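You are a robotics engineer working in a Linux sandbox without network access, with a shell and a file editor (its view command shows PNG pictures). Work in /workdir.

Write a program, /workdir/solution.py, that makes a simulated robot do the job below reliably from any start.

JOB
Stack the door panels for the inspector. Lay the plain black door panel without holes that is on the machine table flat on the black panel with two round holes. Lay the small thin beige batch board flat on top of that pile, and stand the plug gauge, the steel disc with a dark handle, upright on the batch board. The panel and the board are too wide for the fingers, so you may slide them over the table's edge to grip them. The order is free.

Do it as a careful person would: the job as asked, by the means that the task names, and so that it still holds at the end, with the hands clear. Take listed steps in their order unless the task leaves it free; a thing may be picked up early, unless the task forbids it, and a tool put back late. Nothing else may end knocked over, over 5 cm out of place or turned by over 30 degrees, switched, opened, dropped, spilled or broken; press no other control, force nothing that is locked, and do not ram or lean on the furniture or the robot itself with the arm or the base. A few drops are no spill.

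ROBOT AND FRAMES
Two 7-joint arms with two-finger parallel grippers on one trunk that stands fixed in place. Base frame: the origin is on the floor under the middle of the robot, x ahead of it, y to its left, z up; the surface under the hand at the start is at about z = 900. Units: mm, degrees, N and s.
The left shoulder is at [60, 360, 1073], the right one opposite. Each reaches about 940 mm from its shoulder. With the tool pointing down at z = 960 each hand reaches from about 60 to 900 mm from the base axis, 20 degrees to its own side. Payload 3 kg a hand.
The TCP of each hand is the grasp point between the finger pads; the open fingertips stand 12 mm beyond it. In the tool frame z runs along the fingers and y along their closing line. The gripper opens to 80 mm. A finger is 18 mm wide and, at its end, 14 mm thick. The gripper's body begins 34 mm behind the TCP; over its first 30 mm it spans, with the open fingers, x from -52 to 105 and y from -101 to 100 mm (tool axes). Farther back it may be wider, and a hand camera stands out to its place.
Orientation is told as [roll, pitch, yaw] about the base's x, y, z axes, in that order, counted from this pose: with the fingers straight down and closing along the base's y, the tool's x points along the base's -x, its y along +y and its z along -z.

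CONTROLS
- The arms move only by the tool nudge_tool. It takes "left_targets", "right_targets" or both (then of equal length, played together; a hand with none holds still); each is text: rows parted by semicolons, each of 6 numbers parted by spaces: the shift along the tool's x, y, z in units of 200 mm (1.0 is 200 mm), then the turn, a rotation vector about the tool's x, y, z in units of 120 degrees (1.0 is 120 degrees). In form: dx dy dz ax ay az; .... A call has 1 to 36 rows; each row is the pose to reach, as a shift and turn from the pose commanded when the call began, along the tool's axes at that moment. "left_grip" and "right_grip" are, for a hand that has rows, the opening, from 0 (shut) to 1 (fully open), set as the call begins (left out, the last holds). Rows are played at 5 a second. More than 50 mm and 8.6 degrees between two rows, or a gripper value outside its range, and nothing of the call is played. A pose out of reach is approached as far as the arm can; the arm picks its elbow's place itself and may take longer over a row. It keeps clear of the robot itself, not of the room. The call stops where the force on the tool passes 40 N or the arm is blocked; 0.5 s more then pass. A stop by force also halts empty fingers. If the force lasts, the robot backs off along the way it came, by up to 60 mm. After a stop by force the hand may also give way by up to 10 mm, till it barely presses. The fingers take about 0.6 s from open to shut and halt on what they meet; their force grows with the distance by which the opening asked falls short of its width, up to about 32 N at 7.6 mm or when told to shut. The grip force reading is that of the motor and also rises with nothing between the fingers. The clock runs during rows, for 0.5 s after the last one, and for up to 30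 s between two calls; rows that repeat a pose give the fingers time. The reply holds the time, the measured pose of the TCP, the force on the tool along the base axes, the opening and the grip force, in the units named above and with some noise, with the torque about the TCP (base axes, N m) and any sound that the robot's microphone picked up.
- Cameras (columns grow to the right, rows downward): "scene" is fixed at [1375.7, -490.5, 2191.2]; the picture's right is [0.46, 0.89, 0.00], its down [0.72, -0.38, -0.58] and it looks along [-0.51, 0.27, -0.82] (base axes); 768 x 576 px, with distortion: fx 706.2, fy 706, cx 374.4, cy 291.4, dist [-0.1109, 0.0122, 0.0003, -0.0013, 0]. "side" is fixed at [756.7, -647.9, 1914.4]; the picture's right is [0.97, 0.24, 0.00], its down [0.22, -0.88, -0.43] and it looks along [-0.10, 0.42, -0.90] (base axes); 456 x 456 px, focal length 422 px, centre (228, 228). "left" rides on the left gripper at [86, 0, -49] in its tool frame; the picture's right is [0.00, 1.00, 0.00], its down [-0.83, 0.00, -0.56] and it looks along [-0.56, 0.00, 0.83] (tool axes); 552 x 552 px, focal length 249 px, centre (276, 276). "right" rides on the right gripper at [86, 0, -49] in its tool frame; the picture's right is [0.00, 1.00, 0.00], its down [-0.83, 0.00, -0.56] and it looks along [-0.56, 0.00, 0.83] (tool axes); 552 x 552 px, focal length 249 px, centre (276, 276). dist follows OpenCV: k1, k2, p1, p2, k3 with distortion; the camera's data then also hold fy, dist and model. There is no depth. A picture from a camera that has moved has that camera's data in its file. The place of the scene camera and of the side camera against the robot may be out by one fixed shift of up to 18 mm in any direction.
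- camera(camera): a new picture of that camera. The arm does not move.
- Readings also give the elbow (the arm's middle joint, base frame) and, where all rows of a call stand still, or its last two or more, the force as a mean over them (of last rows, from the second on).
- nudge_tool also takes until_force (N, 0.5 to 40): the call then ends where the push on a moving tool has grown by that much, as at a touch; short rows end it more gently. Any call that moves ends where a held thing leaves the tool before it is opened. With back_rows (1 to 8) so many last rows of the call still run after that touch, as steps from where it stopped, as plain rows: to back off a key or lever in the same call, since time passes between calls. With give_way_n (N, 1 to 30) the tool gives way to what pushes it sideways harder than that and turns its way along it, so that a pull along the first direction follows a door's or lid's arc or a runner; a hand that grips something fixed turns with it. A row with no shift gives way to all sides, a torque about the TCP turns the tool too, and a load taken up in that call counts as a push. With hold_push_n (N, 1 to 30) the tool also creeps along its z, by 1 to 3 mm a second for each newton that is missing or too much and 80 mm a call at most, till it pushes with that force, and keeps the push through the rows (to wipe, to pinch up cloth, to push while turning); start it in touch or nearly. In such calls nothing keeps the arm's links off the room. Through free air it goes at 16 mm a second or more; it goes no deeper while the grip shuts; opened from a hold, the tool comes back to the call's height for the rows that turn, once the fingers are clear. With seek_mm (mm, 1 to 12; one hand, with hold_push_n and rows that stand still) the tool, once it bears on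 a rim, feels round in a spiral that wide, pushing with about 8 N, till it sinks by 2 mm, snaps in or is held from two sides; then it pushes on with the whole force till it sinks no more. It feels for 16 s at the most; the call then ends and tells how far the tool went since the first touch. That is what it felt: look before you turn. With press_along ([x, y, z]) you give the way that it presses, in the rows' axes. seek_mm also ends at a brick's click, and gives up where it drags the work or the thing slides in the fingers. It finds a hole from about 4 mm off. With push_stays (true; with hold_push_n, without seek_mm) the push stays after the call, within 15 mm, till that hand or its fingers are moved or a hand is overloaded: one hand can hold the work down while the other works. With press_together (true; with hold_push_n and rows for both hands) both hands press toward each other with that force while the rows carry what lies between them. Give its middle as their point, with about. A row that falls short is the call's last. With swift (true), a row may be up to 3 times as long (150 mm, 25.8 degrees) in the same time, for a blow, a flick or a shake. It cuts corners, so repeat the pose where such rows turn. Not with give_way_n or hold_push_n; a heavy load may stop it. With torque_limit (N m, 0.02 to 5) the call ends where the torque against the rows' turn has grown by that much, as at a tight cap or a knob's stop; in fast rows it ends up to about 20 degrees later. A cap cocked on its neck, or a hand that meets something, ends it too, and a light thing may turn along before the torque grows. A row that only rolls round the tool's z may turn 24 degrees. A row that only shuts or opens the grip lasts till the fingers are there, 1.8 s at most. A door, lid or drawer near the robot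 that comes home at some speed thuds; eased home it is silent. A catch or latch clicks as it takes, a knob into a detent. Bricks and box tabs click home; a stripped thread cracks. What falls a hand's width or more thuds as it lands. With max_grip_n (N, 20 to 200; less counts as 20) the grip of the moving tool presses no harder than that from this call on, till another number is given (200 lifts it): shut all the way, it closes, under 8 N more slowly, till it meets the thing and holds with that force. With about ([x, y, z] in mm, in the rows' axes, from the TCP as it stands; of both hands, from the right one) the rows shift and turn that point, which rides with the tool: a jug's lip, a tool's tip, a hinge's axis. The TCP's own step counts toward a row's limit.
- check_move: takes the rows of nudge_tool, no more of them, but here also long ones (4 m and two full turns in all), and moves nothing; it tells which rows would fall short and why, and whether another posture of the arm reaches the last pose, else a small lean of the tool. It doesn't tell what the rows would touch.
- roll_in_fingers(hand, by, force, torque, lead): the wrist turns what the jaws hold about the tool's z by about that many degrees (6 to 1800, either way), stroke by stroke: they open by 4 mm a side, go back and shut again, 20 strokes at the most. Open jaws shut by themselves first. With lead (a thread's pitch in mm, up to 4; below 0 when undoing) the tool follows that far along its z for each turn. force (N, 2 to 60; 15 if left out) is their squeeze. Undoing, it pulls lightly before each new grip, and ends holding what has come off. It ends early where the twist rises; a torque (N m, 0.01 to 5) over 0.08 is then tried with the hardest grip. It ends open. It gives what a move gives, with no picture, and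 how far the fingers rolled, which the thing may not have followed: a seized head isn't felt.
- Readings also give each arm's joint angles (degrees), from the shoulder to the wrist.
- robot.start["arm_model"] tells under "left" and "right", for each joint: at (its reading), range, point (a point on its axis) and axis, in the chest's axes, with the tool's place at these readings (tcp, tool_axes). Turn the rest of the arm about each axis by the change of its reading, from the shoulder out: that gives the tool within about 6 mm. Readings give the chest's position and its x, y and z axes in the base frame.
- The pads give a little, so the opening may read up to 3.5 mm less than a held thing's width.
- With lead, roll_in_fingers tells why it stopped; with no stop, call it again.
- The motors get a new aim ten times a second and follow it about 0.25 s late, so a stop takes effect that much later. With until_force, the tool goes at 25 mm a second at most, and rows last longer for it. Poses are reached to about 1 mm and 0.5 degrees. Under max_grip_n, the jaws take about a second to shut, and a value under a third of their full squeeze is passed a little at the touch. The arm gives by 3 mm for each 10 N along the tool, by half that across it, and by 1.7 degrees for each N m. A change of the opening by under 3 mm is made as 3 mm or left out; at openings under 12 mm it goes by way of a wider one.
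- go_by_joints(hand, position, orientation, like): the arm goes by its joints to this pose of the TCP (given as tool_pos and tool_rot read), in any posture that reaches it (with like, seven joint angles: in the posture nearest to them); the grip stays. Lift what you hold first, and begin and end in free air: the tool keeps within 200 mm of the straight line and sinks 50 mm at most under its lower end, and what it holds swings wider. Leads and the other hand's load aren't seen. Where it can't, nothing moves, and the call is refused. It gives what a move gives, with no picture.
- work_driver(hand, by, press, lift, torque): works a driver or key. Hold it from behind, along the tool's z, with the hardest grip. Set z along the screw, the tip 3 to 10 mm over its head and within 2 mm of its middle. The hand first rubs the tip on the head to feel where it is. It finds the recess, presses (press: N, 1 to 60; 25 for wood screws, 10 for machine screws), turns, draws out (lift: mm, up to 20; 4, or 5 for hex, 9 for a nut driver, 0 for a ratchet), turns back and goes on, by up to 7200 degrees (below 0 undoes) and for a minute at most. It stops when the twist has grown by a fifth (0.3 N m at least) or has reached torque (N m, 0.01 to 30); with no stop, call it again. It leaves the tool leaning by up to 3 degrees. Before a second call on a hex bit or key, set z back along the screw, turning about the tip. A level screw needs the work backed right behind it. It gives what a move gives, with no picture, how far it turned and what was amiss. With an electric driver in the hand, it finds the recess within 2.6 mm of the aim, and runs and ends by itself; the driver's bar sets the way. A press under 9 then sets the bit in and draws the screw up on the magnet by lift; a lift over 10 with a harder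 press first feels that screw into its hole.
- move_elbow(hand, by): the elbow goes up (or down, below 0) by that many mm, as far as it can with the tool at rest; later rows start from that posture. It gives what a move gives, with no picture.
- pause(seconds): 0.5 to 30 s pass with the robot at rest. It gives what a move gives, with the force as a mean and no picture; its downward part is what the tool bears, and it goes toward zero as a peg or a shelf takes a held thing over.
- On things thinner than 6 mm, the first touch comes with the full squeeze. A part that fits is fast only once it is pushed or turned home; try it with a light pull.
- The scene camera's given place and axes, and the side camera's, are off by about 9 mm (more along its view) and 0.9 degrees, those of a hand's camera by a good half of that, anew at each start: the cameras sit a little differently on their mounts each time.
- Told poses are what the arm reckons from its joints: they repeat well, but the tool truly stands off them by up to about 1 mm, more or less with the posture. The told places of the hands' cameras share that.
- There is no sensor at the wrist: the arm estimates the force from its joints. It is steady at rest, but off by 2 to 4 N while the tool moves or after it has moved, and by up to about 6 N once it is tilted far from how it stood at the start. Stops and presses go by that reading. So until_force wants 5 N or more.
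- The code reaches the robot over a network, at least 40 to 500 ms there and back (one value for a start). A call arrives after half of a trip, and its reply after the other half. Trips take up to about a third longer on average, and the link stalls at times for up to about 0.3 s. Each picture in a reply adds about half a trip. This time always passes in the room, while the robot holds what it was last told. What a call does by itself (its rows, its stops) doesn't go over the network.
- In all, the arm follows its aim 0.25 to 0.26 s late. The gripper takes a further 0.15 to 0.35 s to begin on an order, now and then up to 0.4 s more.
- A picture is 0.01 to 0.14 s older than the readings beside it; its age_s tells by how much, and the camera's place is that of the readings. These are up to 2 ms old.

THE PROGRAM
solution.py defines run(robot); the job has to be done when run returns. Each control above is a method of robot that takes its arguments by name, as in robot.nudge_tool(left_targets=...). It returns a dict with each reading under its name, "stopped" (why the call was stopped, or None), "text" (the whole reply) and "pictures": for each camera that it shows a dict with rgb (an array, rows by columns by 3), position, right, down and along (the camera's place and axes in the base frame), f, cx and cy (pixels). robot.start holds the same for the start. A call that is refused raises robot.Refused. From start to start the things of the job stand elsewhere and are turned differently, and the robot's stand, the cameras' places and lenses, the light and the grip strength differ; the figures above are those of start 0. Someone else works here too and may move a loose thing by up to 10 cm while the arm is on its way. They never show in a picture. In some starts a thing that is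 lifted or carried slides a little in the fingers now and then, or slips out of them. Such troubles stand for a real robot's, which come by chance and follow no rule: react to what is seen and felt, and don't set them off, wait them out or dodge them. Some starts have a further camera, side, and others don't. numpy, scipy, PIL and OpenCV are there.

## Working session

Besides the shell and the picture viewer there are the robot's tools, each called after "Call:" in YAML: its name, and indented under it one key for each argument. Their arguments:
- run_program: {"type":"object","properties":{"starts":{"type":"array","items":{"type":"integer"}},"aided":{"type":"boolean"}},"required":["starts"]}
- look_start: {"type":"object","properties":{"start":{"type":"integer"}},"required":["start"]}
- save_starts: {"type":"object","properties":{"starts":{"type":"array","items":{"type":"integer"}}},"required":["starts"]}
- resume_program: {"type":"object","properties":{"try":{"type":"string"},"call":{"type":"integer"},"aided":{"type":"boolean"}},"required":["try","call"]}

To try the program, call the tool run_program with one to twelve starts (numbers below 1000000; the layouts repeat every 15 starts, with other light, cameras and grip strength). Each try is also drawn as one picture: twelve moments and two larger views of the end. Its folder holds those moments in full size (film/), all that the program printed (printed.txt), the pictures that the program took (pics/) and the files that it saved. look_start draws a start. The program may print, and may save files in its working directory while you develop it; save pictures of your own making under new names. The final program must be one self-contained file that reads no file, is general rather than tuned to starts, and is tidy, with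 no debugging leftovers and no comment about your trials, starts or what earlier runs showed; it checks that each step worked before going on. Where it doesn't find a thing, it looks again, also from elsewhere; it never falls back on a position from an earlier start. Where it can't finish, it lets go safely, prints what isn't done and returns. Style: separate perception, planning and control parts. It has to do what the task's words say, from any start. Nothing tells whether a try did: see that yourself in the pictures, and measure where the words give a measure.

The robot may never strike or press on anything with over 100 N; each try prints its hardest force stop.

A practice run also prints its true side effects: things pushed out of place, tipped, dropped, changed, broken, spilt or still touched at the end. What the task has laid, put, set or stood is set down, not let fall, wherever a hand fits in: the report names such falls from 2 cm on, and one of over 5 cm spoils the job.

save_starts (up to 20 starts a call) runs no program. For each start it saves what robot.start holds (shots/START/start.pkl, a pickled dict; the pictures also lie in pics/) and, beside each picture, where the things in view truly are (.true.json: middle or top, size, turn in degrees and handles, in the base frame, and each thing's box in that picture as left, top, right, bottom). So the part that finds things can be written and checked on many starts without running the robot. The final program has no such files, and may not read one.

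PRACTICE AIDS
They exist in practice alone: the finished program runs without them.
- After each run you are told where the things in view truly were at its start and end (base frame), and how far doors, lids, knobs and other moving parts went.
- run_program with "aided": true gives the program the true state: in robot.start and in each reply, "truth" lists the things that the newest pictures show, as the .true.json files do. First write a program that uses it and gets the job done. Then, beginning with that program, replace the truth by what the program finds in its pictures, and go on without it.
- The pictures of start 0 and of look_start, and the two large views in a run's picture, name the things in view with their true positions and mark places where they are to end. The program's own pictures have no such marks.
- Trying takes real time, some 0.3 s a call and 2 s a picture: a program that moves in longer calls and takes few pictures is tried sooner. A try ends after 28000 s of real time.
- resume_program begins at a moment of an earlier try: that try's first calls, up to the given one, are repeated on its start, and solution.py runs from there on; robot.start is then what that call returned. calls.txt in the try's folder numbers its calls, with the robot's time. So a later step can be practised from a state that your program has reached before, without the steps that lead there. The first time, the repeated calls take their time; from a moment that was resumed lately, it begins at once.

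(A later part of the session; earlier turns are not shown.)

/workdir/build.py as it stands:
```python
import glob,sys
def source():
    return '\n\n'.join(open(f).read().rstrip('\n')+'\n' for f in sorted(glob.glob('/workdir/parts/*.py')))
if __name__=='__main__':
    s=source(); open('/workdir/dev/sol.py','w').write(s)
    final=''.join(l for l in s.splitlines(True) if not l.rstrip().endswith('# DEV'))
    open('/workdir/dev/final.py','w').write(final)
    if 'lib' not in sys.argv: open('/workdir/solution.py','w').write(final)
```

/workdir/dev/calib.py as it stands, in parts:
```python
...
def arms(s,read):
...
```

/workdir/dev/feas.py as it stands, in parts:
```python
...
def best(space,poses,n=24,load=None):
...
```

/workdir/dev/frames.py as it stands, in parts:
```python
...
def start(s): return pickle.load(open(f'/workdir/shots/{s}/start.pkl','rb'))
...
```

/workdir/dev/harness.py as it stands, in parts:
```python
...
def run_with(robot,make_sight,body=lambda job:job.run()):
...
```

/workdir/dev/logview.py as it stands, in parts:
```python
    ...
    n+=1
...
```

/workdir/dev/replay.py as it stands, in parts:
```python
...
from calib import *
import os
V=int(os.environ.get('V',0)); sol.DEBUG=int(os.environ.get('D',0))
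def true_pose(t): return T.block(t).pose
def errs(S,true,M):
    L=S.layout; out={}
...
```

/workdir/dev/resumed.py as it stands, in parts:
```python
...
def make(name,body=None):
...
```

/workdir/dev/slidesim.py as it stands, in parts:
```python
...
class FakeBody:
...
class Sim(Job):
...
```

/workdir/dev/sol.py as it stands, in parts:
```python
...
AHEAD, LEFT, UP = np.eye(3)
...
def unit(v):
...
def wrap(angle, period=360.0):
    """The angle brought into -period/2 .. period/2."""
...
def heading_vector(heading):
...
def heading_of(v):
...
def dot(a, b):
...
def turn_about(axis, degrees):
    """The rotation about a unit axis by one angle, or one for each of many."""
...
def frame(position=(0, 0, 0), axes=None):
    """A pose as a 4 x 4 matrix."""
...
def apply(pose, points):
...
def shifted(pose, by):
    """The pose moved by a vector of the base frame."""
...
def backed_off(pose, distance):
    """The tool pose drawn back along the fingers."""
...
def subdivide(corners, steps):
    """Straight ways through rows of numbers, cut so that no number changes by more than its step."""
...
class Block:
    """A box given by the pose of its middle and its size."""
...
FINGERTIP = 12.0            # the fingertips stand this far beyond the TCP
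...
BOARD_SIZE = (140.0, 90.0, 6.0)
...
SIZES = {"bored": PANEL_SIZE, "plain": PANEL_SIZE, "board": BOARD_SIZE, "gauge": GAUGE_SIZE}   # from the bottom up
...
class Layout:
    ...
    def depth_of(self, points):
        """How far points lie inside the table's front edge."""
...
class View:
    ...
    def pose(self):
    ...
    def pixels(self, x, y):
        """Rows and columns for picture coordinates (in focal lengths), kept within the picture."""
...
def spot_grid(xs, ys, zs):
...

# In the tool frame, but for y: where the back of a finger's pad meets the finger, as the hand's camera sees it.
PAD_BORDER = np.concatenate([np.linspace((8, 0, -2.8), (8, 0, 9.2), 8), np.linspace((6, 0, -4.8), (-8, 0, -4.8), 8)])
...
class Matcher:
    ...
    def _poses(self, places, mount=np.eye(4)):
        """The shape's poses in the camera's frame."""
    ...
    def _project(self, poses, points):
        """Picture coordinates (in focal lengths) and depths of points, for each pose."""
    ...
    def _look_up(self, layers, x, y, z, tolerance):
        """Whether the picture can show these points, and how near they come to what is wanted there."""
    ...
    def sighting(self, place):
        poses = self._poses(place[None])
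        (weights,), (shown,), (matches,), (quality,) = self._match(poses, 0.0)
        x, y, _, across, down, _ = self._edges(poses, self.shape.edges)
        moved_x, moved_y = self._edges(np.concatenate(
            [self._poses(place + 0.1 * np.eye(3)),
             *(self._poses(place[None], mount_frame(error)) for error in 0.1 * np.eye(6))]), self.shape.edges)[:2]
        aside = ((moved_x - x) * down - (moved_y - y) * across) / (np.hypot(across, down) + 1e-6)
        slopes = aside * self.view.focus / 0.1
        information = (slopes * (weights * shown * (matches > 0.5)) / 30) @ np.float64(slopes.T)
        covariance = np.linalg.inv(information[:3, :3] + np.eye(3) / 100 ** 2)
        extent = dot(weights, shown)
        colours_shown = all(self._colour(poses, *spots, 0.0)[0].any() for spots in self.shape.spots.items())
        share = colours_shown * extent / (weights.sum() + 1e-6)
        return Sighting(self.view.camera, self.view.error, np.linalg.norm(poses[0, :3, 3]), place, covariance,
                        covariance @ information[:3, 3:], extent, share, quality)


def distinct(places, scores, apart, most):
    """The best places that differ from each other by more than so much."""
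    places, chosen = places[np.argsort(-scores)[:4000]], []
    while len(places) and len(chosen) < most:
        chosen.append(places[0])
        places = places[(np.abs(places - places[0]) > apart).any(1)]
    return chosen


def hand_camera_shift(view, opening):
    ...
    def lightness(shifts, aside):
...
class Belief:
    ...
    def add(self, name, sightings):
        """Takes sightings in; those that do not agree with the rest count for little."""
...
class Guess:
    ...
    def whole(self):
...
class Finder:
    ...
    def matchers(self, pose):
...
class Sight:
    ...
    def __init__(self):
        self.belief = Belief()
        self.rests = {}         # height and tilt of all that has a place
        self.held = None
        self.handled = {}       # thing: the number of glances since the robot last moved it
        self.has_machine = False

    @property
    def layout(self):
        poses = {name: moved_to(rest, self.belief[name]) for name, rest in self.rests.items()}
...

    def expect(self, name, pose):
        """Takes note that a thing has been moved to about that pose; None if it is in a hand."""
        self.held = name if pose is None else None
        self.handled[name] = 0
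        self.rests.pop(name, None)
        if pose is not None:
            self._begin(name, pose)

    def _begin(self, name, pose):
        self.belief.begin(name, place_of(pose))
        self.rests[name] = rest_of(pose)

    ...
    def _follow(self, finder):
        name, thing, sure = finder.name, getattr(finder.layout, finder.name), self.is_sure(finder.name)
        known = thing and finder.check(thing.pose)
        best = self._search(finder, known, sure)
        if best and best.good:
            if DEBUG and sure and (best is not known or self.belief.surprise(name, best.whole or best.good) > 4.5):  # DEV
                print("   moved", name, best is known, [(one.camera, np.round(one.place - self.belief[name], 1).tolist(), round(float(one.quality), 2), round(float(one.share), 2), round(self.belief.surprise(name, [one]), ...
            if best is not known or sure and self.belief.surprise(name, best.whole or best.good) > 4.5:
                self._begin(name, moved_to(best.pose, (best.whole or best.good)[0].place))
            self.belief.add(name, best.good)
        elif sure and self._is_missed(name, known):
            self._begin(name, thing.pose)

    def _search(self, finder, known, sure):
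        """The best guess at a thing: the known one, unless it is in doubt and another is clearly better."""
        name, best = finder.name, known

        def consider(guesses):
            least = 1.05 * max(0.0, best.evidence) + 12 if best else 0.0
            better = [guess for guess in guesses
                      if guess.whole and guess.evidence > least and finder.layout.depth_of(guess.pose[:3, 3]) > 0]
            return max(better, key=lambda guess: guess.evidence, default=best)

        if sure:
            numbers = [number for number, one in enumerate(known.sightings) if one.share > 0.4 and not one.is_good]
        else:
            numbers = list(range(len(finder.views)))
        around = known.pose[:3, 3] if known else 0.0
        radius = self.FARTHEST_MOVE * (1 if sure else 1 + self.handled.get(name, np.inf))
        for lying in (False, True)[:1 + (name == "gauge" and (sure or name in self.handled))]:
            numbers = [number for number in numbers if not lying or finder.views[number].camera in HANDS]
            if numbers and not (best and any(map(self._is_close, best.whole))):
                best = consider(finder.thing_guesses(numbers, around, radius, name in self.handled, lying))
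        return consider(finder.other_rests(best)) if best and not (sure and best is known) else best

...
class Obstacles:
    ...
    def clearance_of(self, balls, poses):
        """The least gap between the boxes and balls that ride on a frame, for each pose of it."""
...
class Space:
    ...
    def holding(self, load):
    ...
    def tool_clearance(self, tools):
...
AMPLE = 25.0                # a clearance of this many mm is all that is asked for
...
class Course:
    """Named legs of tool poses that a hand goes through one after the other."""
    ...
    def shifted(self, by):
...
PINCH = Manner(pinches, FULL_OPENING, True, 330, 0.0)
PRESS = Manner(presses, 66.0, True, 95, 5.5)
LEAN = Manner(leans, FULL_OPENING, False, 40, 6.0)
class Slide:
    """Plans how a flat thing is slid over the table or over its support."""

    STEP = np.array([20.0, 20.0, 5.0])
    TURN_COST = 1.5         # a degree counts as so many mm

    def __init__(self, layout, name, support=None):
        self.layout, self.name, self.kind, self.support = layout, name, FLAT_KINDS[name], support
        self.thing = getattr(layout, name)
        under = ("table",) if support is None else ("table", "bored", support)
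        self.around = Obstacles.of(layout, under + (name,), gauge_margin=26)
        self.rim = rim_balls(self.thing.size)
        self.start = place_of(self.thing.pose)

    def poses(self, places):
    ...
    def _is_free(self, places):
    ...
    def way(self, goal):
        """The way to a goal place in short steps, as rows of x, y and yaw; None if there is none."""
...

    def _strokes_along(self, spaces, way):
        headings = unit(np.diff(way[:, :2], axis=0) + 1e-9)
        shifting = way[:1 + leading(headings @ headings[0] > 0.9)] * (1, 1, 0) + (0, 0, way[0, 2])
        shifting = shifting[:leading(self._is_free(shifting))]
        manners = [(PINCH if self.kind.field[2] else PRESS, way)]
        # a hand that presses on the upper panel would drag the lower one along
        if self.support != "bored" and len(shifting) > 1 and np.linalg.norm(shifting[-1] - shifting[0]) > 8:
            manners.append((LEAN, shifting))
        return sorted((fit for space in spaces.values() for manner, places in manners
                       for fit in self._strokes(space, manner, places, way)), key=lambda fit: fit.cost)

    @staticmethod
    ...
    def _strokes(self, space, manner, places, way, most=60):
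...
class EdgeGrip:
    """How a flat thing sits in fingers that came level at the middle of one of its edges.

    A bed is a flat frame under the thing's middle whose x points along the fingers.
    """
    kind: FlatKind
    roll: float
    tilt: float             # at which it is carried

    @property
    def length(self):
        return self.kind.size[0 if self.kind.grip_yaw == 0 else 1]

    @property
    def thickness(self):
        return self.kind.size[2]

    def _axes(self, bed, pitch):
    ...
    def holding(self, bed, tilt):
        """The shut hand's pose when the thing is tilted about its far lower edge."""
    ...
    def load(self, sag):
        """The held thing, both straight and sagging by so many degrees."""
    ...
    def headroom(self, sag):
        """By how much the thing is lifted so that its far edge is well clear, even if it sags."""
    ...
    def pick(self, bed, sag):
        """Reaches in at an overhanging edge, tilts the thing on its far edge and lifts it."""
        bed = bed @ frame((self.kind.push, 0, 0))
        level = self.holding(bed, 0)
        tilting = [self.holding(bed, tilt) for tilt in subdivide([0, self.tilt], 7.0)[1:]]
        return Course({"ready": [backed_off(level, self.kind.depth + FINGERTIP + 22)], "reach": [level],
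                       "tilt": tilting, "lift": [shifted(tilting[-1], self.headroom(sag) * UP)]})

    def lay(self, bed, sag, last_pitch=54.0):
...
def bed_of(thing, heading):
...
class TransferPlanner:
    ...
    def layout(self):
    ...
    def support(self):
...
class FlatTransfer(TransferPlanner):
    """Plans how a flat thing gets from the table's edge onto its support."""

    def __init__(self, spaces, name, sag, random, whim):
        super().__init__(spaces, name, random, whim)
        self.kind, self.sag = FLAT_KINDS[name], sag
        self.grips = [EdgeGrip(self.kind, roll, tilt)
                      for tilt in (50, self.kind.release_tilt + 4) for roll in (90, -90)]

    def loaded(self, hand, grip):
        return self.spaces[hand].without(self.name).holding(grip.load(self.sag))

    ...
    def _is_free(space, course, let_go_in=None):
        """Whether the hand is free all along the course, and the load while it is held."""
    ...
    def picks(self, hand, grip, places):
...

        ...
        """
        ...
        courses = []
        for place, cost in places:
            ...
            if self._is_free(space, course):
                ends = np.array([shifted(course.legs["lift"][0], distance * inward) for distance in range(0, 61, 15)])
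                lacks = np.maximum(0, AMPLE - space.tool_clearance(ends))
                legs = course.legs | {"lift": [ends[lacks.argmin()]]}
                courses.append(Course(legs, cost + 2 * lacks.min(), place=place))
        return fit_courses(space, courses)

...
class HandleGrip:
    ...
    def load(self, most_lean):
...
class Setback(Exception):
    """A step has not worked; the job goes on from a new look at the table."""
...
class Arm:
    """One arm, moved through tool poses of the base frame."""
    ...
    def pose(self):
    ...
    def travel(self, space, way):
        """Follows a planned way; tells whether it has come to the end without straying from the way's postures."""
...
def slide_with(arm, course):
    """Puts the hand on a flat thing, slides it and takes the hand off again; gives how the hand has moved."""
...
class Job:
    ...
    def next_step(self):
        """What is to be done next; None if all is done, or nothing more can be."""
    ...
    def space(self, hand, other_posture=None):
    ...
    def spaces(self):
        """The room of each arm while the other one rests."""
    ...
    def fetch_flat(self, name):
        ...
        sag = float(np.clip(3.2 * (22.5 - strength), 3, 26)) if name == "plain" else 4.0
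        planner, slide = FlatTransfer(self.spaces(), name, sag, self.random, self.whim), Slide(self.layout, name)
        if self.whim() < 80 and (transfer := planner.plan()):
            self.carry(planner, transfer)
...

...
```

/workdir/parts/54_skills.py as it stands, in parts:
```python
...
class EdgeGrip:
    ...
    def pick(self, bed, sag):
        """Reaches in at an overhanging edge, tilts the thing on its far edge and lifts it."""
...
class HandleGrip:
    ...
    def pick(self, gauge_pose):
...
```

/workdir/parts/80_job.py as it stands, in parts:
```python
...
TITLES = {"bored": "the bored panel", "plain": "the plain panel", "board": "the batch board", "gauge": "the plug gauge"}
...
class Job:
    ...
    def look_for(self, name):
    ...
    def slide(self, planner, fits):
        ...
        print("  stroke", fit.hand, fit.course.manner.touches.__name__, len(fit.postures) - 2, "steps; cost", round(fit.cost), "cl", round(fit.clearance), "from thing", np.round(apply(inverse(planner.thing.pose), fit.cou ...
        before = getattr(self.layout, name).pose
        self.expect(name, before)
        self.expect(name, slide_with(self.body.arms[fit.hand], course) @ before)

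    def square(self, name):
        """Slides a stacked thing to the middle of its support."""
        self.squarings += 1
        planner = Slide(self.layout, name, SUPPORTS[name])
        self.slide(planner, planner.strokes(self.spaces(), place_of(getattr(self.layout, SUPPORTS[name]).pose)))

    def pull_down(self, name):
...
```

```bash
cd /workdir && export OMP_NUM_THREADS=1 OPENBLAS_NUM_THREADS=1; python3 - <<'EOF'
import re
def sub(path,old,new):
    s=open(path).read(); assert s.count(old)==1,(path,old,s.count(old)); open(path,'w').write(s.replace(old,new))
# --- the board's face
sub('parts/42_shapes.py','''# In the tool frame, but for y:''','''# Lines of points before, on and beyond where the board's upper face may have its lettering: along either long edge.
LETTERING = np.array([[spot_grid(range(-54, 55, 2), [side * (y + aside)], [BOARD_SIZE[2] / 2])
                       for side in (1, -1) for y in range(30, 36)] for aside in (-7, 0, 7)])

# In the tool frame, but for y:''')
sub('parts/44_search.py','''                        covariance @ information[:3, 3:], extent, share, quality)
''','''                        covariance @ information[:3, 3:], extent, share, quality)

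    def shows_lettering(self, place):
        """Whether the board at this place has its lettering up; None if the picture cannot tell."""
        poses = self._poses(place[None])
        x, y, z = (values.reshape(LETTERING.shape[:3]) for values in self._project(poses, LETTERING.reshape(-1, 3)))
        shown = self._look_up(0, x, y, z, 0.0)[0].all(0)
        if shown.mean(1).min() < 0.6 or z.max() > 400 or unit(poses[0, :3, 3]) @ -poses[0, :3, 2] < 0.65:
            return None
        before, on, beyond = self.view.lightness[self.view.pixels(x, y)]
        return bool((dot(np.minimum(before, beyond) - on, shown) / shown.sum(1)).max() > 0.05)
''')
sub('parts/46_sight.py','''        self.has_machine = False

''','''        self.has_machine = False
        self.letterings = []    # whether each look at the board has shown its lettering; None where it was taken up

''')
sub('parts/46_sight.py','''    def expect(self, name, pose):''','''    def is_face_down(self, name):
        """Whether this is the board, and it has come to lie on the lettering that it once showed."""
        return name == "board" and any(self.letterings) and self.letterings[-1] is False

    def expect(self, name, pose):''')
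sub('parts/46_sight.py','''        if pose is not None:
            self._begin(name, pose)

''','''        if pose is not None:
            self._begin(name, pose)
        elif name == "board":
            self.letterings.append(None)

''')
sub('parts/46_sight.py','''            self.belief.add(name, best.good)
        elif sure and''','''            self.belief.add(name, best.good)
            if name == "board":
                self._read_lettering(finder, best)
        elif sure and''')
sub('parts/46_sight.py','''    def _search(self, finder, known, sure):''','''    def _read_lettering(self, finder, guess):
        readings = [matcher.shows_lettering(sighting.place)
                    for matcher, sighting in zip(finder.matchers(guess.pose), guess.sightings) if sighting.is_whole]
        self.letterings += [reading for reading in readings if reading is not None]

    def _search(self, finder, known, sure):''')
# --- nothing lies beyond the table's edge
sub('parts/46_sight.py','''            better = [guess for guess in guesses
                      if guess.whole and guess.evidence > least and finder.layout.depth_of(guess.pose[:3, 3]) > 0]
''','''            better = [guess for guess in guesses if guess.whole and guess.evidence > least
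                      and finder.layout.depth_of(guess.whole[0].place * (1, 1, 0)) > 5]
''')
# --- turning the board over
sub('parts/54_skills.py','''    tilt: float             # at which it is carried
''','''    tilt: float             # at which it is carried
    overturn: int = 0       # it is picked with the opposite roll, and rolled by so many degrees once it is lifted
''')
sub('parts/54_skills.py','''        bed = bed @ frame((self.kind.push, 0, 0))
        level = self.holding(bed, 0)
        tilting = [self.holding(bed, tilt) for tilt in subdivide([0, self.tilt], 7.0)[1:]]
        return Course({"ready": [backed_off(level, self.kind.depth + FINGERTIP + 22)], "reach": [level],
                       "tilt": tilting, "lift": [shifted(tilting[-1], self.headroom(sag) * UP)]})
''','''        bed, first = bed @ frame((self.kind.push, 0, 0)), replace(self, roll=wrap(self.roll - self.overturn))
        level, *tilting = [first.holding(bed, tilt) for tilt in subdivide([0, self.tilt], 7.0)]
        lifted = shifted(tilting[-1], (self.headroom(sag) + 35 * bool(self.overturn)) * UP)
        rolls = np.linspace(0, self.overturn, 1 + abs(self.overturn) // 45)
        return Course({"ready": [backed_off(level, self.kind.depth + FINGERTIP + 22)], "reach": [level],
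                       "tilt": tilting, "lift": [lifted @ frame(axes=turn_about(UP, roll)) for roll in rolls]})
''')
sub('parts/54_skills.py','''    """Plans how a flat thing gets from the table's edge onto its support."""

    def __init__(self, spaces, name, sag, random, whim):''','''    """Plans how a flat thing gets from the table's edge onto its support, the other way up if it is face down."""

    def __init__(self, spaces, name, sag, is_face_down, random, whim):''')
sub('parts/54_skills.py','''        self.grips = [EdgeGrip(self.kind, roll, tilt)
                      for tilt in (50, self.kind.release_tilt + 4) for roll in (90, -90)]
''','''        self.grips = [EdgeGrip(self.kind, roll, tilt, overturn) for tilt in (50, self.kind.release_tilt + 4)
                      for roll in (90, -90) for overturn in ((180, -180) if is_face_down else (0,))]
''')
sub('parts/54_skills.py','''                ends = np.array([shifted(course.legs["lift"][0], distance * inward) for distance in range(0, 61, 15)])
                lacks = np.maximum(0, AMPLE - space.tool_clearance(ends))
                legs = course.legs | {"lift": [ends[lacks.argmin()]]}
''','''                lifts = np.array([frame(distance * inward) @ course.legs["lift"] for distance in range(0, 61, 15)])
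                sweeps = space.room.clearance_of(space.load.balls, np.concatenate(lifts)).reshape(len(lifts), -1)
                lacks = np.maximum(0, AMPLE - np.minimum(space.tool_clearance(lifts[:, -1]), sweeps.min(1)))
                legs = course.legs | {"lift": list(lifts[lacks.argmin()])}
''')
sub('parts/80_job.py','''        planner, slide = FlatTransfer(self.spaces(), name, sag, self.random, self.whim), Slide(self.layout, name)
''','''        is_face_down = self.sight.is_face_down(name) and self.failures < 4
        planner = FlatTransfer(self.spaces(), name, sag, is_face_down, self.random, self.whim)
        slide = Slide(self.layout, name)
''')
# --- a detour for strokes that twist
sub('parts/54_skills.py','''    def _strokes_along(self, spaces, way):''','''    def _winding(self, way):
        """The way with a detour if it is too short for its turn: fingertips only turn a thing while it slides."""
        length, turn = np.linalg.norm(np.diff(way[:, :2], axis=0), axis=1).sum(), np.abs(np.diff(way[:, 2])).sum()
        detour = math.sqrt(max(0.0, (self.TRAVEL_PER_DEGREE * turn) ** 2 - length ** 2)) / 2
        bulge = detour * (1 - np.abs(np.linspace(-1, 1, len(way))))[:, None]
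        ways = (subdivide(way + share * bulge * heading_vector(self.layout.inward + slant), self.STEP + 1e-6)
                for share in (1.0, 0.6) for slant in (0, 45, -45, 90, -90))
        return next((winding for winding in ways if self._is_free(winding).all()), way)

    def _strokes_along(self, spaces, way):''')
sub('parts/54_skills.py','''    TURN_COST = 1.5         # a degree counts as so many mm
''','''    TURN_COST = 1.5         # a degree counts as so many mm
    TRAVEL_PER_DEGREE = 3.0
''')
sub('parts/54_skills.py','''        manners = [(PINCH if self.kind.field[2] else PRESS, way)]
''','''        whole = way if self.kind.field[2] else self._winding(way)
        manners = [(PINCH if self.kind.field[2] else PRESS, whole, whole)]
''')
sub('parts/54_skills.py','''            manners.append((LEAN, shifting))
        return sorted((fit for space in spaces.values() for manner, places in manners
                       for fit in self._strokes(space, manner, places, way)), key=lambda fit: fit.cost)
''','''            manners.append((LEAN, shifting, way))
        return sorted((fit for space in spaces.values() for manner in manners for fit in self._strokes(space, *manner)),
                      key=lambda fit: fit.cost)
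''')
EOF
python3 build.py lib; grep -rn "FlatTransfer(" dev/*.py | grep -v "sol.py\|final.py"; cat dev/resumed.py dev/slidesim.py dev/ss.sh dev/truth.py
```

```text
dev/dbg_carry.py:10:ft=FlatTransfer(S,'plain',15,rng); P=ft.edge_places(); g=ft.grips[3]; h='left'
dev/dbg_grid.py:4:ft=FlatTransfer(S,'plain',15,rng); g=ft.grips[3]; h='left'; space=ft.loaded(h,g)
dev/plantest.py:19:        ft=FlatTransfer(S,name,15 if name=='plain' else 5,rng); sl=Slide(L,name); msg='NONE'
"""solution.py for resume_program (aided): from resumed import make; run=make('029_start107')"""
import sys; sys.path.insert(0,'/workdir/dev')
from harness import *
def make(name,body=None):
    def run(robot):
        first=pickle.load(open('/workdir/runs/%s/log.pkl'%name,'rb'))[0][2]
        rep={**first,**robot.start}; pics={}
        for c in first['pictures']:
            r=robot.camera(camera=c); pics|=r['pictures']; rep.update(r)
        rep['pictures']=pics; rep['truth']=first['truth']; robot.start=rep
        def go(job):
            tap=job.body.robot; job.body.call('camera',camera='scene')
            for n in ('plain','board','gauge'):
                t=tap.true[n]; b=tblock(t)
                if t['centre'][2]>912:
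                    pose=T.layout(tap.number).resting_pose(n,np.array([*t['centre'][:2],t['yaw']]),True) if t['tilt']>45 and n=='gauge' else flat_frame(*t['centre'],t['yaw'])
                    job.sight.expect(n,pose)
            b=tap.true['bored']; job.sight.expect('bored',moved_to(T.layout(tap.number).bored.pose,np.array([*b['centre'][:2],place_of(T.layout(tap.number).bored.pose)[2]])))
            (body or Job.run)(job)
        run_with(robot,LoggedSight,go)
    return run
"""Runs Job.fetch_flat on ideal outcomes and counts strokes: slidesim.py name seeds jitter layouts..."""
from plantest import *
import io,contextlib
class Done(Exception): pass
class FakeArm:
    def __init__(s,h,m,q): s.hand,s.model,s.posture,s.strength=h,m,q,19.0
class FakeBody:
    def __init__(s,M,Q): s.arms={h:FakeArm(h,M[h],Q[h]) for h in HANDS}
    def other(s,h): return s.arms[HANDS[1-HANDS.index(h)]]
class Sim(Job):
    layout=None
    def __init__(s,L,M,Q,seed):
        super().__init__(FakeBody(M,Q),None); s.layout=L; s.resting=Q; s.random=np.random.default_rng(seed); s.trace=''; s.n=0
    def carry(s,planner,tr):
        sp=planner.loaded(tr.pick.hand,tr.grip).holding(replace(tr.load,leeway=999)); t=sp.model.tools(tr.way); m=t[:,:3,:3]@sp.load.balls[:,:3].mean(0)+t[:,:3,3]; a=t[:,:3,2]*(1,1,0)
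        d=s.layout.depth_of(m+sp.load.length/2*(a-unit(a))); s.trace+=' lee %d land %.0f/%.0f (%d%%<20) way %d cl %.0f'%(tr.load.leeway,d[0],d.min(),100*(d<20).mean(),len(t),sp.clearance(tr.way).min())
        s.trace+=' => %s t%d pick %.0f put %.0f/%.0f'%(tr.pick.hand[0],tr.grip.tilt,tr.pick.clearance,tr.put.course.cost,tr.put.clearance); raise Done
    def approach(s,fits): return min(fits,key=lambda f:f.cost)
    def make_ready(s,*a): pass
    def confirm(s,fit,name,planned): s.fit=fit; return fit.course
    def expect(s,name,pose): s.pose=pose
def noisy(pose,rng,k=1): return moved_to(pose,place_of(pose)+rng.normal(0,1,3)*(1.5*k,1.5*k,0.8*k))
sol.slide_with=lambda arm,c: c.legs['slide'][-1]@inverse(c.legs['touch'][0])
def simulate(s,name,seed,jitter):
    L,M,Q=rested(s); rng=np.random.default_rng(seed+100*s)
    if name=='board': L=stacked(L,'plain')
    th=getattr(L,name); L=replace(L,machine=noisy(L.machine,rng,0.3),bored=Block(noisy(L.bored.pose,rng),PANEL_SIZE))
    for _ in range(50):
        place=place_of(noisy(th.pose,rng))+jitter*rng.uniform(0.3,1)*heading_vector(rng.uniform(0,360))+UP*rng.uniform(-1,1)*jitter/5
        if not jitter or (Slide(L,name).gaps(place[None])>=np.array([[-8],[15]])).all(): break
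    L=replace(L,**{name:placed(th,place)}); job=Sim(L,M,Q,seed); t=time.time(); job.trace=uv(L,place)
    try:
        for job.n in range(14):
            try:
                with contextlib.redirect_stdout(io.StringIO()): job.fetch_flat(name)
            except Setback as e: job.trace+=' !%s'%str(e)[:22]; job.failures+=1; continue
            job.layout=replace(job.layout,**{name:Block(noisy(job.pose,rng),th.size)}); job.failures*=.7
            job.trace+=' %s%s%s'%(job.fit.hand[0],job.fit.course.manner.touches.__name__[:2].upper(),uv(L,place_of(job.pose)))
        job.n=99
    except Done: pass
    print(s,seed,'n=%d'%job.n,'t=%.0f'%(time.time()-t),job.trace,flush=True)
if __name__=='__main__':
    for s in map(int,sys.argv[4:]):
        for seed in range(int(sys.argv[2])): simulate(s,sys.argv[1],seed,float(sys.argv[3]))
#!/bin/bash
# ss.sh tag name seeds jitter : all layouts on two cores
export OMP_NUM_THREADS=1 OPENBLAS_NUM_THREADS=1; cd /workdir/dev
python3 slidesim.py $2 $3 $4 0 2 4 6 8 10 12 14 > /tmp/ss_a.txt 2>&1 & python3 slidesim.py $2 $3 $4 1 3 5 7 9 11 13 > /tmp/ss_b.txt 2>&1; wait
sort -n /tmp/ss_a.txt /tmp/ss_b.txt > ../out/ss_$1.txt
awk '{split($3,a,"=");split($4,b,"=");s[$1]=s[$1] a[2] " "; n+=a[2]; t+=b[2]} END{for(k=0;k<15;k++) printf "%d:[%s] ",k,s[k]; print "\nsum",n,"time",t}' ../out/ss_$1.txt; grep -hE "Error|Trace" ../out/ss_$1.txt | head -3
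import sys; sys.path.insert(0,'/workdir/dev')
from frames import frame as mframe, things, start
import sol, numpy as np
NAMES={'plain':'door panel','bored':'bored door panel','board':'batch board','gauge':'plug gauge'}
def block(t): return sol.Block(sol.flat_frame(*t['centre'],t['yaw']),tuple(t['size']))
def layout(s):
    R,o,y,e,v0=mframe(s); T=things(s%15)
    return sol.Layout(sol.frame(o+[0,0,900],R),**{k:block(T[n]) for k,n in NAMES.items()})
def models(s):
    d=start(s); return {h:sol.ArmModel(d['arm_model'][h],sol.frame(d['chest position'])) for h in sol.HANDS}
```

```bash
cd /workdir && export OMP_NUM_THREADS=1 OPENBLAS_NUM_THREADS=1; sed -i 's/self.STEP + 1e-6)/self.STEP)/' parts/54_skills.py && python3 build.py lib && python3 - <<'EOF'
s=open('dev/slidesim.py').read()
s=s.replace("super().__init__(FakeBody(M,Q),None)","super().__init__(FakeBody(M,Q),FakeSight())").replace("class Sim(Job):","import os\nclass FakeSight:\n    def is_face_down(s,name): return name=='board' and bool(os.environ.get('DOWN'))\nclass Sim(Job):")
s=s.replace("' => %s t%d pick","' => %s o%d t%d pick").replace("tr.pick.hand[0],tr.grip.tilt","tr.pick.hand[0],tr.grip.overturn,tr.grip.tilt")
open('dev/slidesim.py','w').write(s)
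EOF
ls out/ss_*; time bash dev/ss.sh b2 board 2 100; cut -c1-230 out/ss_b2.txt
```

```text
out/ss_b1.txt
out/ss_b2.txt
out/ss_base.txt
out/ss_basej.txt
out/ss_v1.txt
out/ss_v2.txt
0:[1 1 ] 1:[1 1 ] 2:[1 1 ] 3:[2 1 ] 4:[1 1 ] 5:[1 1 ] 6:[1 1 ] 7:[1 1 ] 8:[1 1 ] 9:[1 1 ] 10:[1 1 ] 11:[1 1 ] 12:[1 1 ] 13:[1 1 ] 14:[1 1 ] 
sum 31 time 308
0 0 n=1 t=12 (244,-968,-134) rPR(31,-1103,180) lee 0 land 64/64 (0%<20) way 23 cl 28 => r o0 t50 pick 31 put 4/42
0 1 n=1 t=12 (204,-913,-111) rPR(31,-1048,-180) lee 0 land 51/51 (0%<20) way 31 cl 28 => r o0 t50 pick 23 put 4/42
1 0 n=1 t=9 (85,-829,-148) rPR(27,-874,-165) lee 0 land 62/62 (0%<20) way 21 cl 29 => r o0 t50 pick 38 put 4/42
1 1 n=1 t=9 (93,-873,-132) rPR(31,-918,-180) lee 0 land 51/51 (0%<20) way 29 cl 25 => r o0 t50 pick 40 put 0/28
2 0 n=1 t=11 (217,-848,33) lPR(31,-848,0) lee 0 land 53/53 (0%<20) way 32 cl 22 => l o0 t50 pick 47 put 4/36
2 1 n=1 t=11 (146,-834,47) lPR(27,-834,15) lee 0 land 63/63 (0%<20) way 23 cl 26 => l o0 t50 pick 36 put 4/41
3 0 n=2 t=23 (71,-725,-36) rLE(31,-995,-36) rPR(31,-994,0) lee 0 land 54/54 (0%<20) way 50 cl 20 => r o0 t50 pick 36 put 4/37
3 1 n=1 t=8 (99,-773,-19) rPR(27,-908,15) lee 0 land 50/50 (0%<20) way 52 cl 21 => r o0 t50 pick 31 put 0/43
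4 0 n=1 t=8 (61,-808,164) rPR(31,-943,180) lee 0 land 52/52 (0%<20) way 34 cl 27 => r o0 t50 pick 37 put 0/43
4 1 n=1 t=9 (180,-817,-159) rPR(27,-907,-165) lee 0 land 63/63 (0%<20) way 36 cl 30 => r o0 t50 pick 42 put 4/44
5 0 n=1 t=10 (66,-926,-158) rPR(27,-971,-165) lee 0 land 62/62 (0%<20) way 42 cl 30 => r o0 t50 pick 33 put 0/45
5 1 n=1 t=11 (125,-1013,-158) rPR(27,-1103,-165) lee 0 land 65/65 (0%<20) way 41 cl 26 => r o0 t50 pick 34 put 0/45
6 0 n=1 t=9 (88,-913,36) rPR(20,-1048,30) lee 0 land 54/54 (0%<20) way 33 cl 24 => r o0 t50 pick 36 put 0/26
6 1 n=1 t=8 (97,-944,41) rPR(20,-989,30) lee 0 land 54/54 (0%<20) way 34 cl 30 => r o0 t50 pick 27 put 0/26
7 0 n=1 t=9 (99,-807,-165) rPR(27,-942,-165) lee 0 land 62/62 (0%<20) way 20 cl 26 => r o0 t50 pick 30 put 4/38
7 1 n=1 t=9 (133,-792,-158) rPR(27,-972,-165) lee 0 land 63/63 (0%<20) way 17 cl 30 => r o0 t50 pick 36 put 4/38
8 0 n=1 t=9 (110,-857,-114) rPR(27,-857,-165) lee 0 land 62/62 (0%<20) way 31 cl 28 => r o0 t50 pick 39 put 4/28
8 1 n=1 t=8 (108,-923,-137) rPR(27,-923,-165) lee 0 land 61/61 (0%<20) way 20 cl 21 => r o0 t50 pick 37 put 4/42
9 0 n=1 t=8 (75,-810,28) rPR(27,-900,15) lee 0 land 51/51 (0%<20) way 22 cl 21 => r o0 t50 pick 30 put 0/44
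9 1 n=1 t=9 (73,-901,51) rPR(27,-946,15) lee 0 land 63/63 (0%<20) way 19 cl 21 => r o0 t50 pick 27 put 0/44
10 0 n=1 t=11 (81,-1084,14) rPR(27,-1174,15) lee 0 land 65/65 (0%<20) way 50 cl 21 => r o0 t50 pick 23 put 4/40
10 1 n=1 t=11 (90,-968,44) rPR(27,-878,-15) lee 0 land 63/63 (0%<20) way 35 cl 20 => l o0 t50 pick 35 put 4/34
11 0 n=1 t=13 (108,-880,31) rPR(20,-1015,30) lee 0 land 57/57 (0%<20) way 26 cl 30 => r o0 t50 pick 30 put 0/44
11 1 n=1 t=12 (158,-937,30) rPR(27,-1072,15) lee 0 land 62/62 (0%<20) way 60 cl 24 => r o0 t50 pick 30 put 4/34
12 0 n=1 t=9 (61,-851,-19) rPR(20,-761,-30) lee 0 land 55/55 (0%<20) way 69 cl 21 => l o0 t50 pick 27 put 4/35
12 1 n=1 t=9 (53,-813,4) lPR(20,-768,-30) lee 0 land 56/56 (0%<20) way 68 cl 20 => l o0 t50 pick 28 put 4/35
13 0 n=1 t=9 (184,-757,-125) rPR(20,-802,-150) lee 0 land 55/55 (0%<20) way 28 cl 20 => r o0 t50 pick 23 put 4/33
13 1 n=1 t=10 (102,-738,-136) rPR(27,-918,-165) lee 0 land 65/65 (0%<20) way 43 cl 29 => r o0 t50 pick 31 put 4/33
14 0 n=1 t=11 (98,-693,71) rPR(27,-918,15) lee 0 land 52/52 (0%<20) way 30 cl 26 => r o0 t50 pick 28 put 4/35
14 1 n=1 t=11 (66,-777,70) rPR(20,-867,30) lee 0 land 55/55 (0%<20) way 33 cl 20 => r o0 t50 pick 23 put 0/33
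real	2m41.634s
user	5m2.117s
sys	0m2.276s
```

```bash
cd /workdir && export OMP_NUM_THREADS=1 OPENBLAS_NUM_THREADS=1; time DOWN=1 bash dev/ss.sh b2d board 2 100; cut -c1-230 out/ss_b2d.txt
```

```text
0:[1 1 ] 1:[1 1 ] 2:[1 1 ] 3:[2 1 ] 4:[1 1 ] 5:[1 1 ] 6:[1 1 ] 7:[1 1 ] 8:[1 1 ] 9:[1 1 ] 10:[1 1 ] 11:[1 1 ] 12:[1 1 ] 13:[1 1 ] 14:[1 1 ] 
sum 31 time 568
0 0 n=1 t=23 (244,-968,-134) rPR(27,-878,-165) lee 0 land 60/60 (0%<20) way 40 cl 30 => r o-180 t50 pick 30 put 4/39
0 1 n=1 t=22 (204,-913,-111) rPR(27,-868,-165) lee 0 land 62/62 (0%<20) way 40 cl 30 => r o-180 t50 pick 29 put 4/39
1 0 n=1 t=16 (85,-829,-148) rPR(27,-874,-165) lee 0 land 62/62 (0%<20) way 21 cl 30 => r o-180 t50 pick 42 put 4/30
1 1 n=1 t=17 (93,-873,-132) rPR(27,-873,-165) lee 0 land 62/62 (0%<20) way 22 cl 30 => r o-180 t50 pick 42 put 4/30
2 0 n=1 t=19 (217,-848,33) lPR(27,-803,15) lee 0 land 63/63 (0%<20) way 16 cl 30 => l o-180 t50 pick 42 put 4/41
2 1 n=1 t=19 (146,-834,47) lPR(31,-789,0) lee 0 land 52/52 (0%<20) way 15 cl 30 => l o-180 t50 pick 42 put 4/41
3 0 n=2 t=46 (71,-725,-36) rLE(27,-1085,-36) rPR(27,-1084,-15) lee 0 land 64/64 (0%<20) way 57 cl 21 => r o-180 t50 pick 30 put 0/43
3 1 n=1 t=16 (99,-773,-19) rPR(27,-953,15) lee 0 land 50/50 (0%<20) way 68 cl 22 => r o-180 t50 pick 37 put 0/40
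4 0 n=1 t=14 (61,-808,164) rPR(27,-853,-165) lee 0 land 63/63 (0%<20) way 19 cl 30 => r o-180 t50 pick 26 put 0/31
4 1 n=1 t=14 (180,-817,-159) rPR(27,-952,-165) lee 0 land 63/63 (0%<20) way 20 cl 29 => r o-180 t50 pick 34 put 0/31
5 0 n=1 t=15 (66,-926,-158) rPR(27,-1016,-165) lee 0 land 62/62 (0%<20) way 40 cl 30 => r o-180 t50 pick 29 put 4/46
5 1 n=1 t=17 (125,-1013,-158) rPR(27,-1103,-165) lee 0 land 65/65 (0%<20) way 36 cl 27 => r o-180 t50 pick 33 put 0/39
6 0 n=1 t=15 (88,-913,36) rPR(20,-1003,30) lee 0 land 54/54 (0%<20) way 32 cl 26 => r o-180 t50 pick 26 put 0/27
6 1 n=1 t=15 (97,-944,41) rPR(31,-1124,0) lee 0 land 51/51 (0%<20) way 31 cl 27 => r o-180 t50 pick 36 put 4/26
7 0 n=1 t=15 (99,-807,-165) rPR(27,-987,-165) lee 0 land 62/62 (0%<20) way 28 cl 29 => r o-180 t50 pick 43 put 4/42
7 1 n=1 t=15 (133,-792,-158) rPR(27,-972,-165) lee 0 land 63/63 (0%<20) way 22 cl 30 => r o-180 t50 pick 41 put 4/42
8 0 n=1 t=14 (110,-857,-114) rPR(31,-947,-180) lee 0 land 51/51 (0%<20) way 22 cl 30 => r o-180 t50 pick 39 put 4/40
8 1 n=1 t=15 (108,-923,-137) rPR(27,-968,-165) lee 0 land 61/61 (0%<20) way 19 cl 30 => r o-180 t50 pick 42 put 4/40
9 0 n=1 t=15 (75,-810,28) rPR(27,-900,15) lee 0 land 51/51 (0%<20) way 32 cl 30 => r o-180 t50 pick 28 put 4/45
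9 1 n=1 t=17 (73,-901,51) rPR(27,-901,15) lee 0 land 63/63 (0%<20) way 30 cl 30 => r o-180 t50 pick 30 put 4/45
10 0 n=1 t=22 (81,-1084,14) rPR(27,-1174,15) lee 0 land 65/65 (0%<20) way 42 cl 27 => r o-180 t50 pick 29 put 4/24
10 1 n=1 t=18 (90,-968,44) rPR(27,-833,-15) lee 0 land 63/63 (0%<20) way 32 cl 20 => l o-180 t50 pick 42 put 4/34
11 0 n=1 t=25 (108,-880,31) rPR(27,-1060,15) lee 0 land 64/64 (0%<20) way 48 cl 29 => r o-180 t50 pick 23 put 4/29
11 1 n=1 t=26 (158,-937,30) rPR(27,-1072,15) lee 0 land 62/62 (0%<20) way 45 cl 29 => r o-180 t50 pick 30 put 4/29
12 0 n=1 t=15 (61,-851,-19) rPR(20,-761,-30) lee 0 land 55/55 (0%<20) way 61 cl 22 => l o-180 t50 pick 32 put 4/40
12 1 n=1 t=14 (53,-813,4) lPR(20,-768,-30) lee 0 land 56/56 (0%<20) way 41 cl 21 => l o-180 t50 pick 29 put 4/40
13 0 n=1 t=18 (184,-757,-125) rPR(27,-937,-165) lee 0 land 63/63 (0%<20) way 42 cl 26 => r o-180 t50 pick 26 put 0/28
13 1 n=1 t=18 (102,-738,-136) rPR(20,-828,-150) lee 0 land 57/57 (0%<20) way 45 cl 22 => r o-180 t50 pick 30 put 0/26
14 0 n=1 t=26 (98,-693,71) rPR(27,-918,15) lee 0 land 52/52 (0%<20) way 33 cl 22 => r o-180 t50 pick 24 put 0/33
14 1 n=1 t=27 (66,-777,70) rPR(27,-957,15) lee 0 land 62/62 (0%<20) way 54 cl 28 => r o-180 t50 pick 30 put 4/34
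real	4m52.079s
user	9m19.507s
sys	0m2.807s
```

```bash
cd /workdir && export OMP_NUM_THREADS=1 OPENBLAS_NUM_THREADS=1; python3 - <<'EOF'
def sub(path,old,new):
    s=open(path).read(); assert s.count(old)==1,(path,old,s.count(old)); open(path,'w').write(s.replace(old,new))
sub('parts/80_job.py','''        before = getattr(self.layout, name).pose
        self.expect(name, before)
        self.expect(name, slide_with(self.body.arms[fit.hand], course) @ before)
''','''        before = getattr(self.layout, name)
        self.expect(name, before.pose)
        motion = slide_with(self.body.arms[fit.hand], course)
        self.expect(name, motion @ before.pose)
        self.look_for(name)
        meant, made = (np.linalg.norm(outline - before.outline(), axis=1).mean()
                       for outline in (apply(motion, before.outline()), getattr(self.layout, name).outline()))
        if made < meant / 2 - 10:
            raise Setback(f"{TITLES[name]} has not followed the hand")
''')
s=open('dev/slidesim.py').read()
s=s.replace("    def expect(s,name,pose): s.pose=pose\n","    def expect(s,name,pose): s.pose=pose\n    def look_for(s,name): s.layout=replace(s.layout,**{name:Block(s.pose,SIZES[name])})\n")
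open('dev/slidesim.py','w').write(s)
EOF
python3 build.py lib; cat > solution.py <<'EOF'
import sys; sys.path.insert(0,'/workdir/dev')
from resumed import make
def body(job):
    job.sight.letterings.append(True); job.run(); print('letterings',job.sight.letterings)
run=make('036_start510',body)
EOF
sed -n 130,140p runs/036_start510/calls.txt | cut -c1-100
```

```text
130 299.8 s nudge_tool
131 306.5 s nudge_tool
132 308.8 s nudge_tool
133 310.4 s go_by_joints
134 312.4 s nudge_tool
135 312.8 s camera
136 317.4 s nudge_tool
137 317.7 s camera
138 318.3 s camera
139 331.4 s nudge_tool
140 333.0 s go_by_joints
```

Call:
resume_program:
  try: "036_start510"
  call: 134
  aided: true

```text
start 510: the program ran to its end; ended at 609 s after 150 calls; force stops 1, the hardest at 40 N; side effects: none; picture: runs/037_start510/film.png
truly, at the start (base frame, mm): door panel middle [654.0, 456.0, 909.0], turned -112.0 degrees; bored door panel middle [662.0, -10.0, 909.0], turned 102.0 degrees; batch board middle [756.0, -522.0, 903.0], turned -113.0 degrees; plug gauge middle [852.0, -103.0, 938.0], turned -107.0 degrees; second cup bit middle [696.0, 359.0, 1102.0], turned to 0.0 degrees (shut 0.0, open 360.0); second boring head middle [694.0, 359.0, 1290.0], slid to -0.0 (shut 0.0, open 192.0); second depth wheel middle [650.0, 359.0, 1398.0], turned to 180.0 degrees (shut 0.0, open 180.0)
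truly, at the end (base frame, mm): door panel middle [657.0, -9.0, 927.0], turned -78.0 degrees; bored door panel middle [662.0, -10.0, 909.0], turned 102.0 degrees; batch board middle [658.0, -11.0, 936.0], turned 113.0 degrees; plug gauge middle [658.0, -9.0, 977.0], turned -107.0 degrees
truly, parts that move: second cup bit turns from 0 (shut) to 360 (open) degrees: 0 at the start, 0 to 0 on the way, 0 at the end; second boring head slides from 0 (shut) to 192 (open) mm: -0 at the start, -0 to -0 on the way, -0 at the end; second depth wheel turns from 0 (shut) to 180 (open) degrees: 180 at the start, 180 to 180 on the way, 180 at the end; first boring head slides from 0 (shut) to 192 (open) mm: -0 at the start, -0 to -0 on the way, -0 at the end; first cup bit turns from 0 (shut) to 360 (open) degrees: 0 at the start, 0 to 0 on the way, 0 at the end; hinge arm turns from 0 (shut) to 100 (open) degrees: -0 at the start, -0 to -0 on the way, -0 at the end; hinge arm turns from 0 (shut) to 100 (open) degrees: -0 at the start, -0 to -0 on the way, -0 at the end; hinge arm turns from 0 (shut) to 100 (open) degrees: -0 at the start, -0 to -0 on the way, -0 at the end
END calls 158 real 278 steps 8 setbacks 0 letterings [True, True, True, True, None, True, True]
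```

```bash
cd /workdir && export OMP_NUM_THREADS=1 OPENBLAS_NUM_THREADS=1; cp out/final_v1.py solution.py; cut -c1-200 runs/037_start510/notes.txt; python3 dev/logview.py runs/037_start510 0 4 "batch board" | cut -c1-200; sed -n 128,138p runs/037_start510/calls.txt
```

```text
   [1] MOVED plain [654.0, 456.0, 909.0] -> [657.0, -9.0, 927.0] -112.0 -78.0 0
   [1] MOVED board [756.0, -522.0, 903.0] -> [735.0, -357.0, 903.0] -113.0 -124.0 0
   machine [550. 375.   0.] 2091 None
   [1] see RL: bored* [662, -10, 909, 102] err 0,0,0 0.0 | plain+ [656, -9, 927, -77] err -1,0,0 0.6 | board* [735, -357, 903, 57] err -0,-0,0 0.5 | gauge* [853, -101, 938, -107] err 1,2,0 0.0
STEP prepare  312.6
strength [21.8, 20.7]
STEP look_for ('plain',) 360.8
   [26] see R: plain* [657, -8, 927, -77] err -0,1,0 0.6
STEP fetch_flat ('board',) 374.7
  stroke right presses 12 steps; cost 8 cl 33 from thing [ 0.  0. 15.]
  slid 0.6 [ 2.5 -0.5  5.2] 65.7 [3.6, 0.8, 14.8]
   [43] see R: board* [586, -317, 904, 7] err 0,-1,1 -0.3
STEP fetch_flat ('board',) 416.7
  transfer left {'roll': 90, 'tilt': 40, 'overturn': 0} 33 43 9.4
held 5.9 27.0 [0.8, 0.9, 1.0]
lifted 5.9 26.8 [1.0, -1.6, -1.0]
   [82] see L: held board [660.0, -15.0, 1027.0] tilt 40
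landed 5.9 [0.0, -2.5, 2.3]
lowered 5.9 [-0.7, -2.0, 1.6]
eased [-0.9, -2.9, 2.4]
STEP look_for ('board',) 510.7
   [95] see L: board* [657, -11, 937, -67] err -1,-0,1 -0.1
STEP fetch_gauge  513.6
  transfer right {'pitch': 68, 'roll': 180, 'short': 0.0, 'below_top': 22.0} 46 48 0.0
held 21.1 27.6 [0.4, 0.6, -0.3]
lifted 21.1 26.9 [0.5, 0.1, -1.1]
   [125] see R: held gauge [658.0, -11.0, 1014.0] tilt 0
stood [ 0.1  0.4 -1.3] 21.1 [-0.4, -0.3, -0.4]
STEP look_for ('gauge',) 583.5
   [135] see R: gauge* [658, -8, 978, 0] err 0,1,1 0.0
STEP retire  586.6
Done: the pile is stacked and the hands are clear.
letterings [True, True, True, True, None, True, True]
0 start {} ([756.0, -522.0, 903.0], -113.0, 0)
1 camera {'camera': 'scene'} ([735.0, -357.0, 903.0], -124.0, 0)
   expect plain
   expect gauge
   expect bored
2 nudge l 1 t 328.9 p [-9.5, 747.8, 1195.4] r [0, 0, 100] F [3, -3, 1] w 80.0 ([735.0, -357.0, 903.0], -124.0, 0) 
3 nudge r 4 t 330.6 p [656.1, -468.0, 1034.6] r [37, 9, -47] F [0, 2, 0] w 80.0 ([735.0, -357.0, 903.0], -124.0, 0) 
4 go_by r [31, 22, -68, 115, 63, 74, -7] t 333.0 p [613.8, -558.9, 1025.9] r [36, 14, -52] F [0, 0, 0] w 80.0 ([735.0, -357.0, 903.0], -124.0, 0) 
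128 293.7 s camera
129 297.0 s nudge_tool
130 300.0 s nudge_tool
131 306.7 s nudge_tool
132 308.9 s nudge_tool
133 310.5 s go_by_joints
134 312.6 s nudge_tool
135 312.9 s camera
136 313.6 s camera
137 314.1 s camera
138 314.6 s camera
```

```bash
cd /workdir && export OMP_NUM_THREADS=1 OPENBLAS_NUM_THREADS=1; cat > dev/facedown.py <<'EOF'
"""Lays the board face down at the table's edge first; the ordinary program has to notice and turn it back. No side camera."""
import sys; sys.path.insert(0,'/workdir/dev')
from harness import *
def body(job):
    tap=job.body.robot
    tap.start=dict(tap.start,pictures={c:p for c,p in tap.start['pictures'].items() if c!='side'})
    state={'laid':False}; real=job.sight.is_face_down; travel=Arm.travel; next_step=job.next_step
    job.sight.is_face_down=lambda name: real(name) if state['laid'] else name=='board'
    def cut(arm,space,way):
        if job.cargo and way is job.cargo[1].way and job.cargo[0].name=='board' and not state['laid']:
            planner,tr=job.cargo; reach=tr.pick.course.legs['reach'][0]
            tr.pick.course=replace(tr.grip,overturn=0).pick(bed_of(planner.thing,heading_of(reach[:3,2])),4.0); state['laid']=True; state['back']=True
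            return False
        return travel(arm,space,way)
    def step():
        if job.cargo and state.pop('back',False): return job.put_back
        return next_step()
    Arm.travel=cut; job.next_step=step; job.run(); print('letterings',job.sight.letterings)
def run(robot): run_with(robot,LoggedSight,body)
EOF
cp dev/facedown.py solution.py
```

```text
(no output)
```

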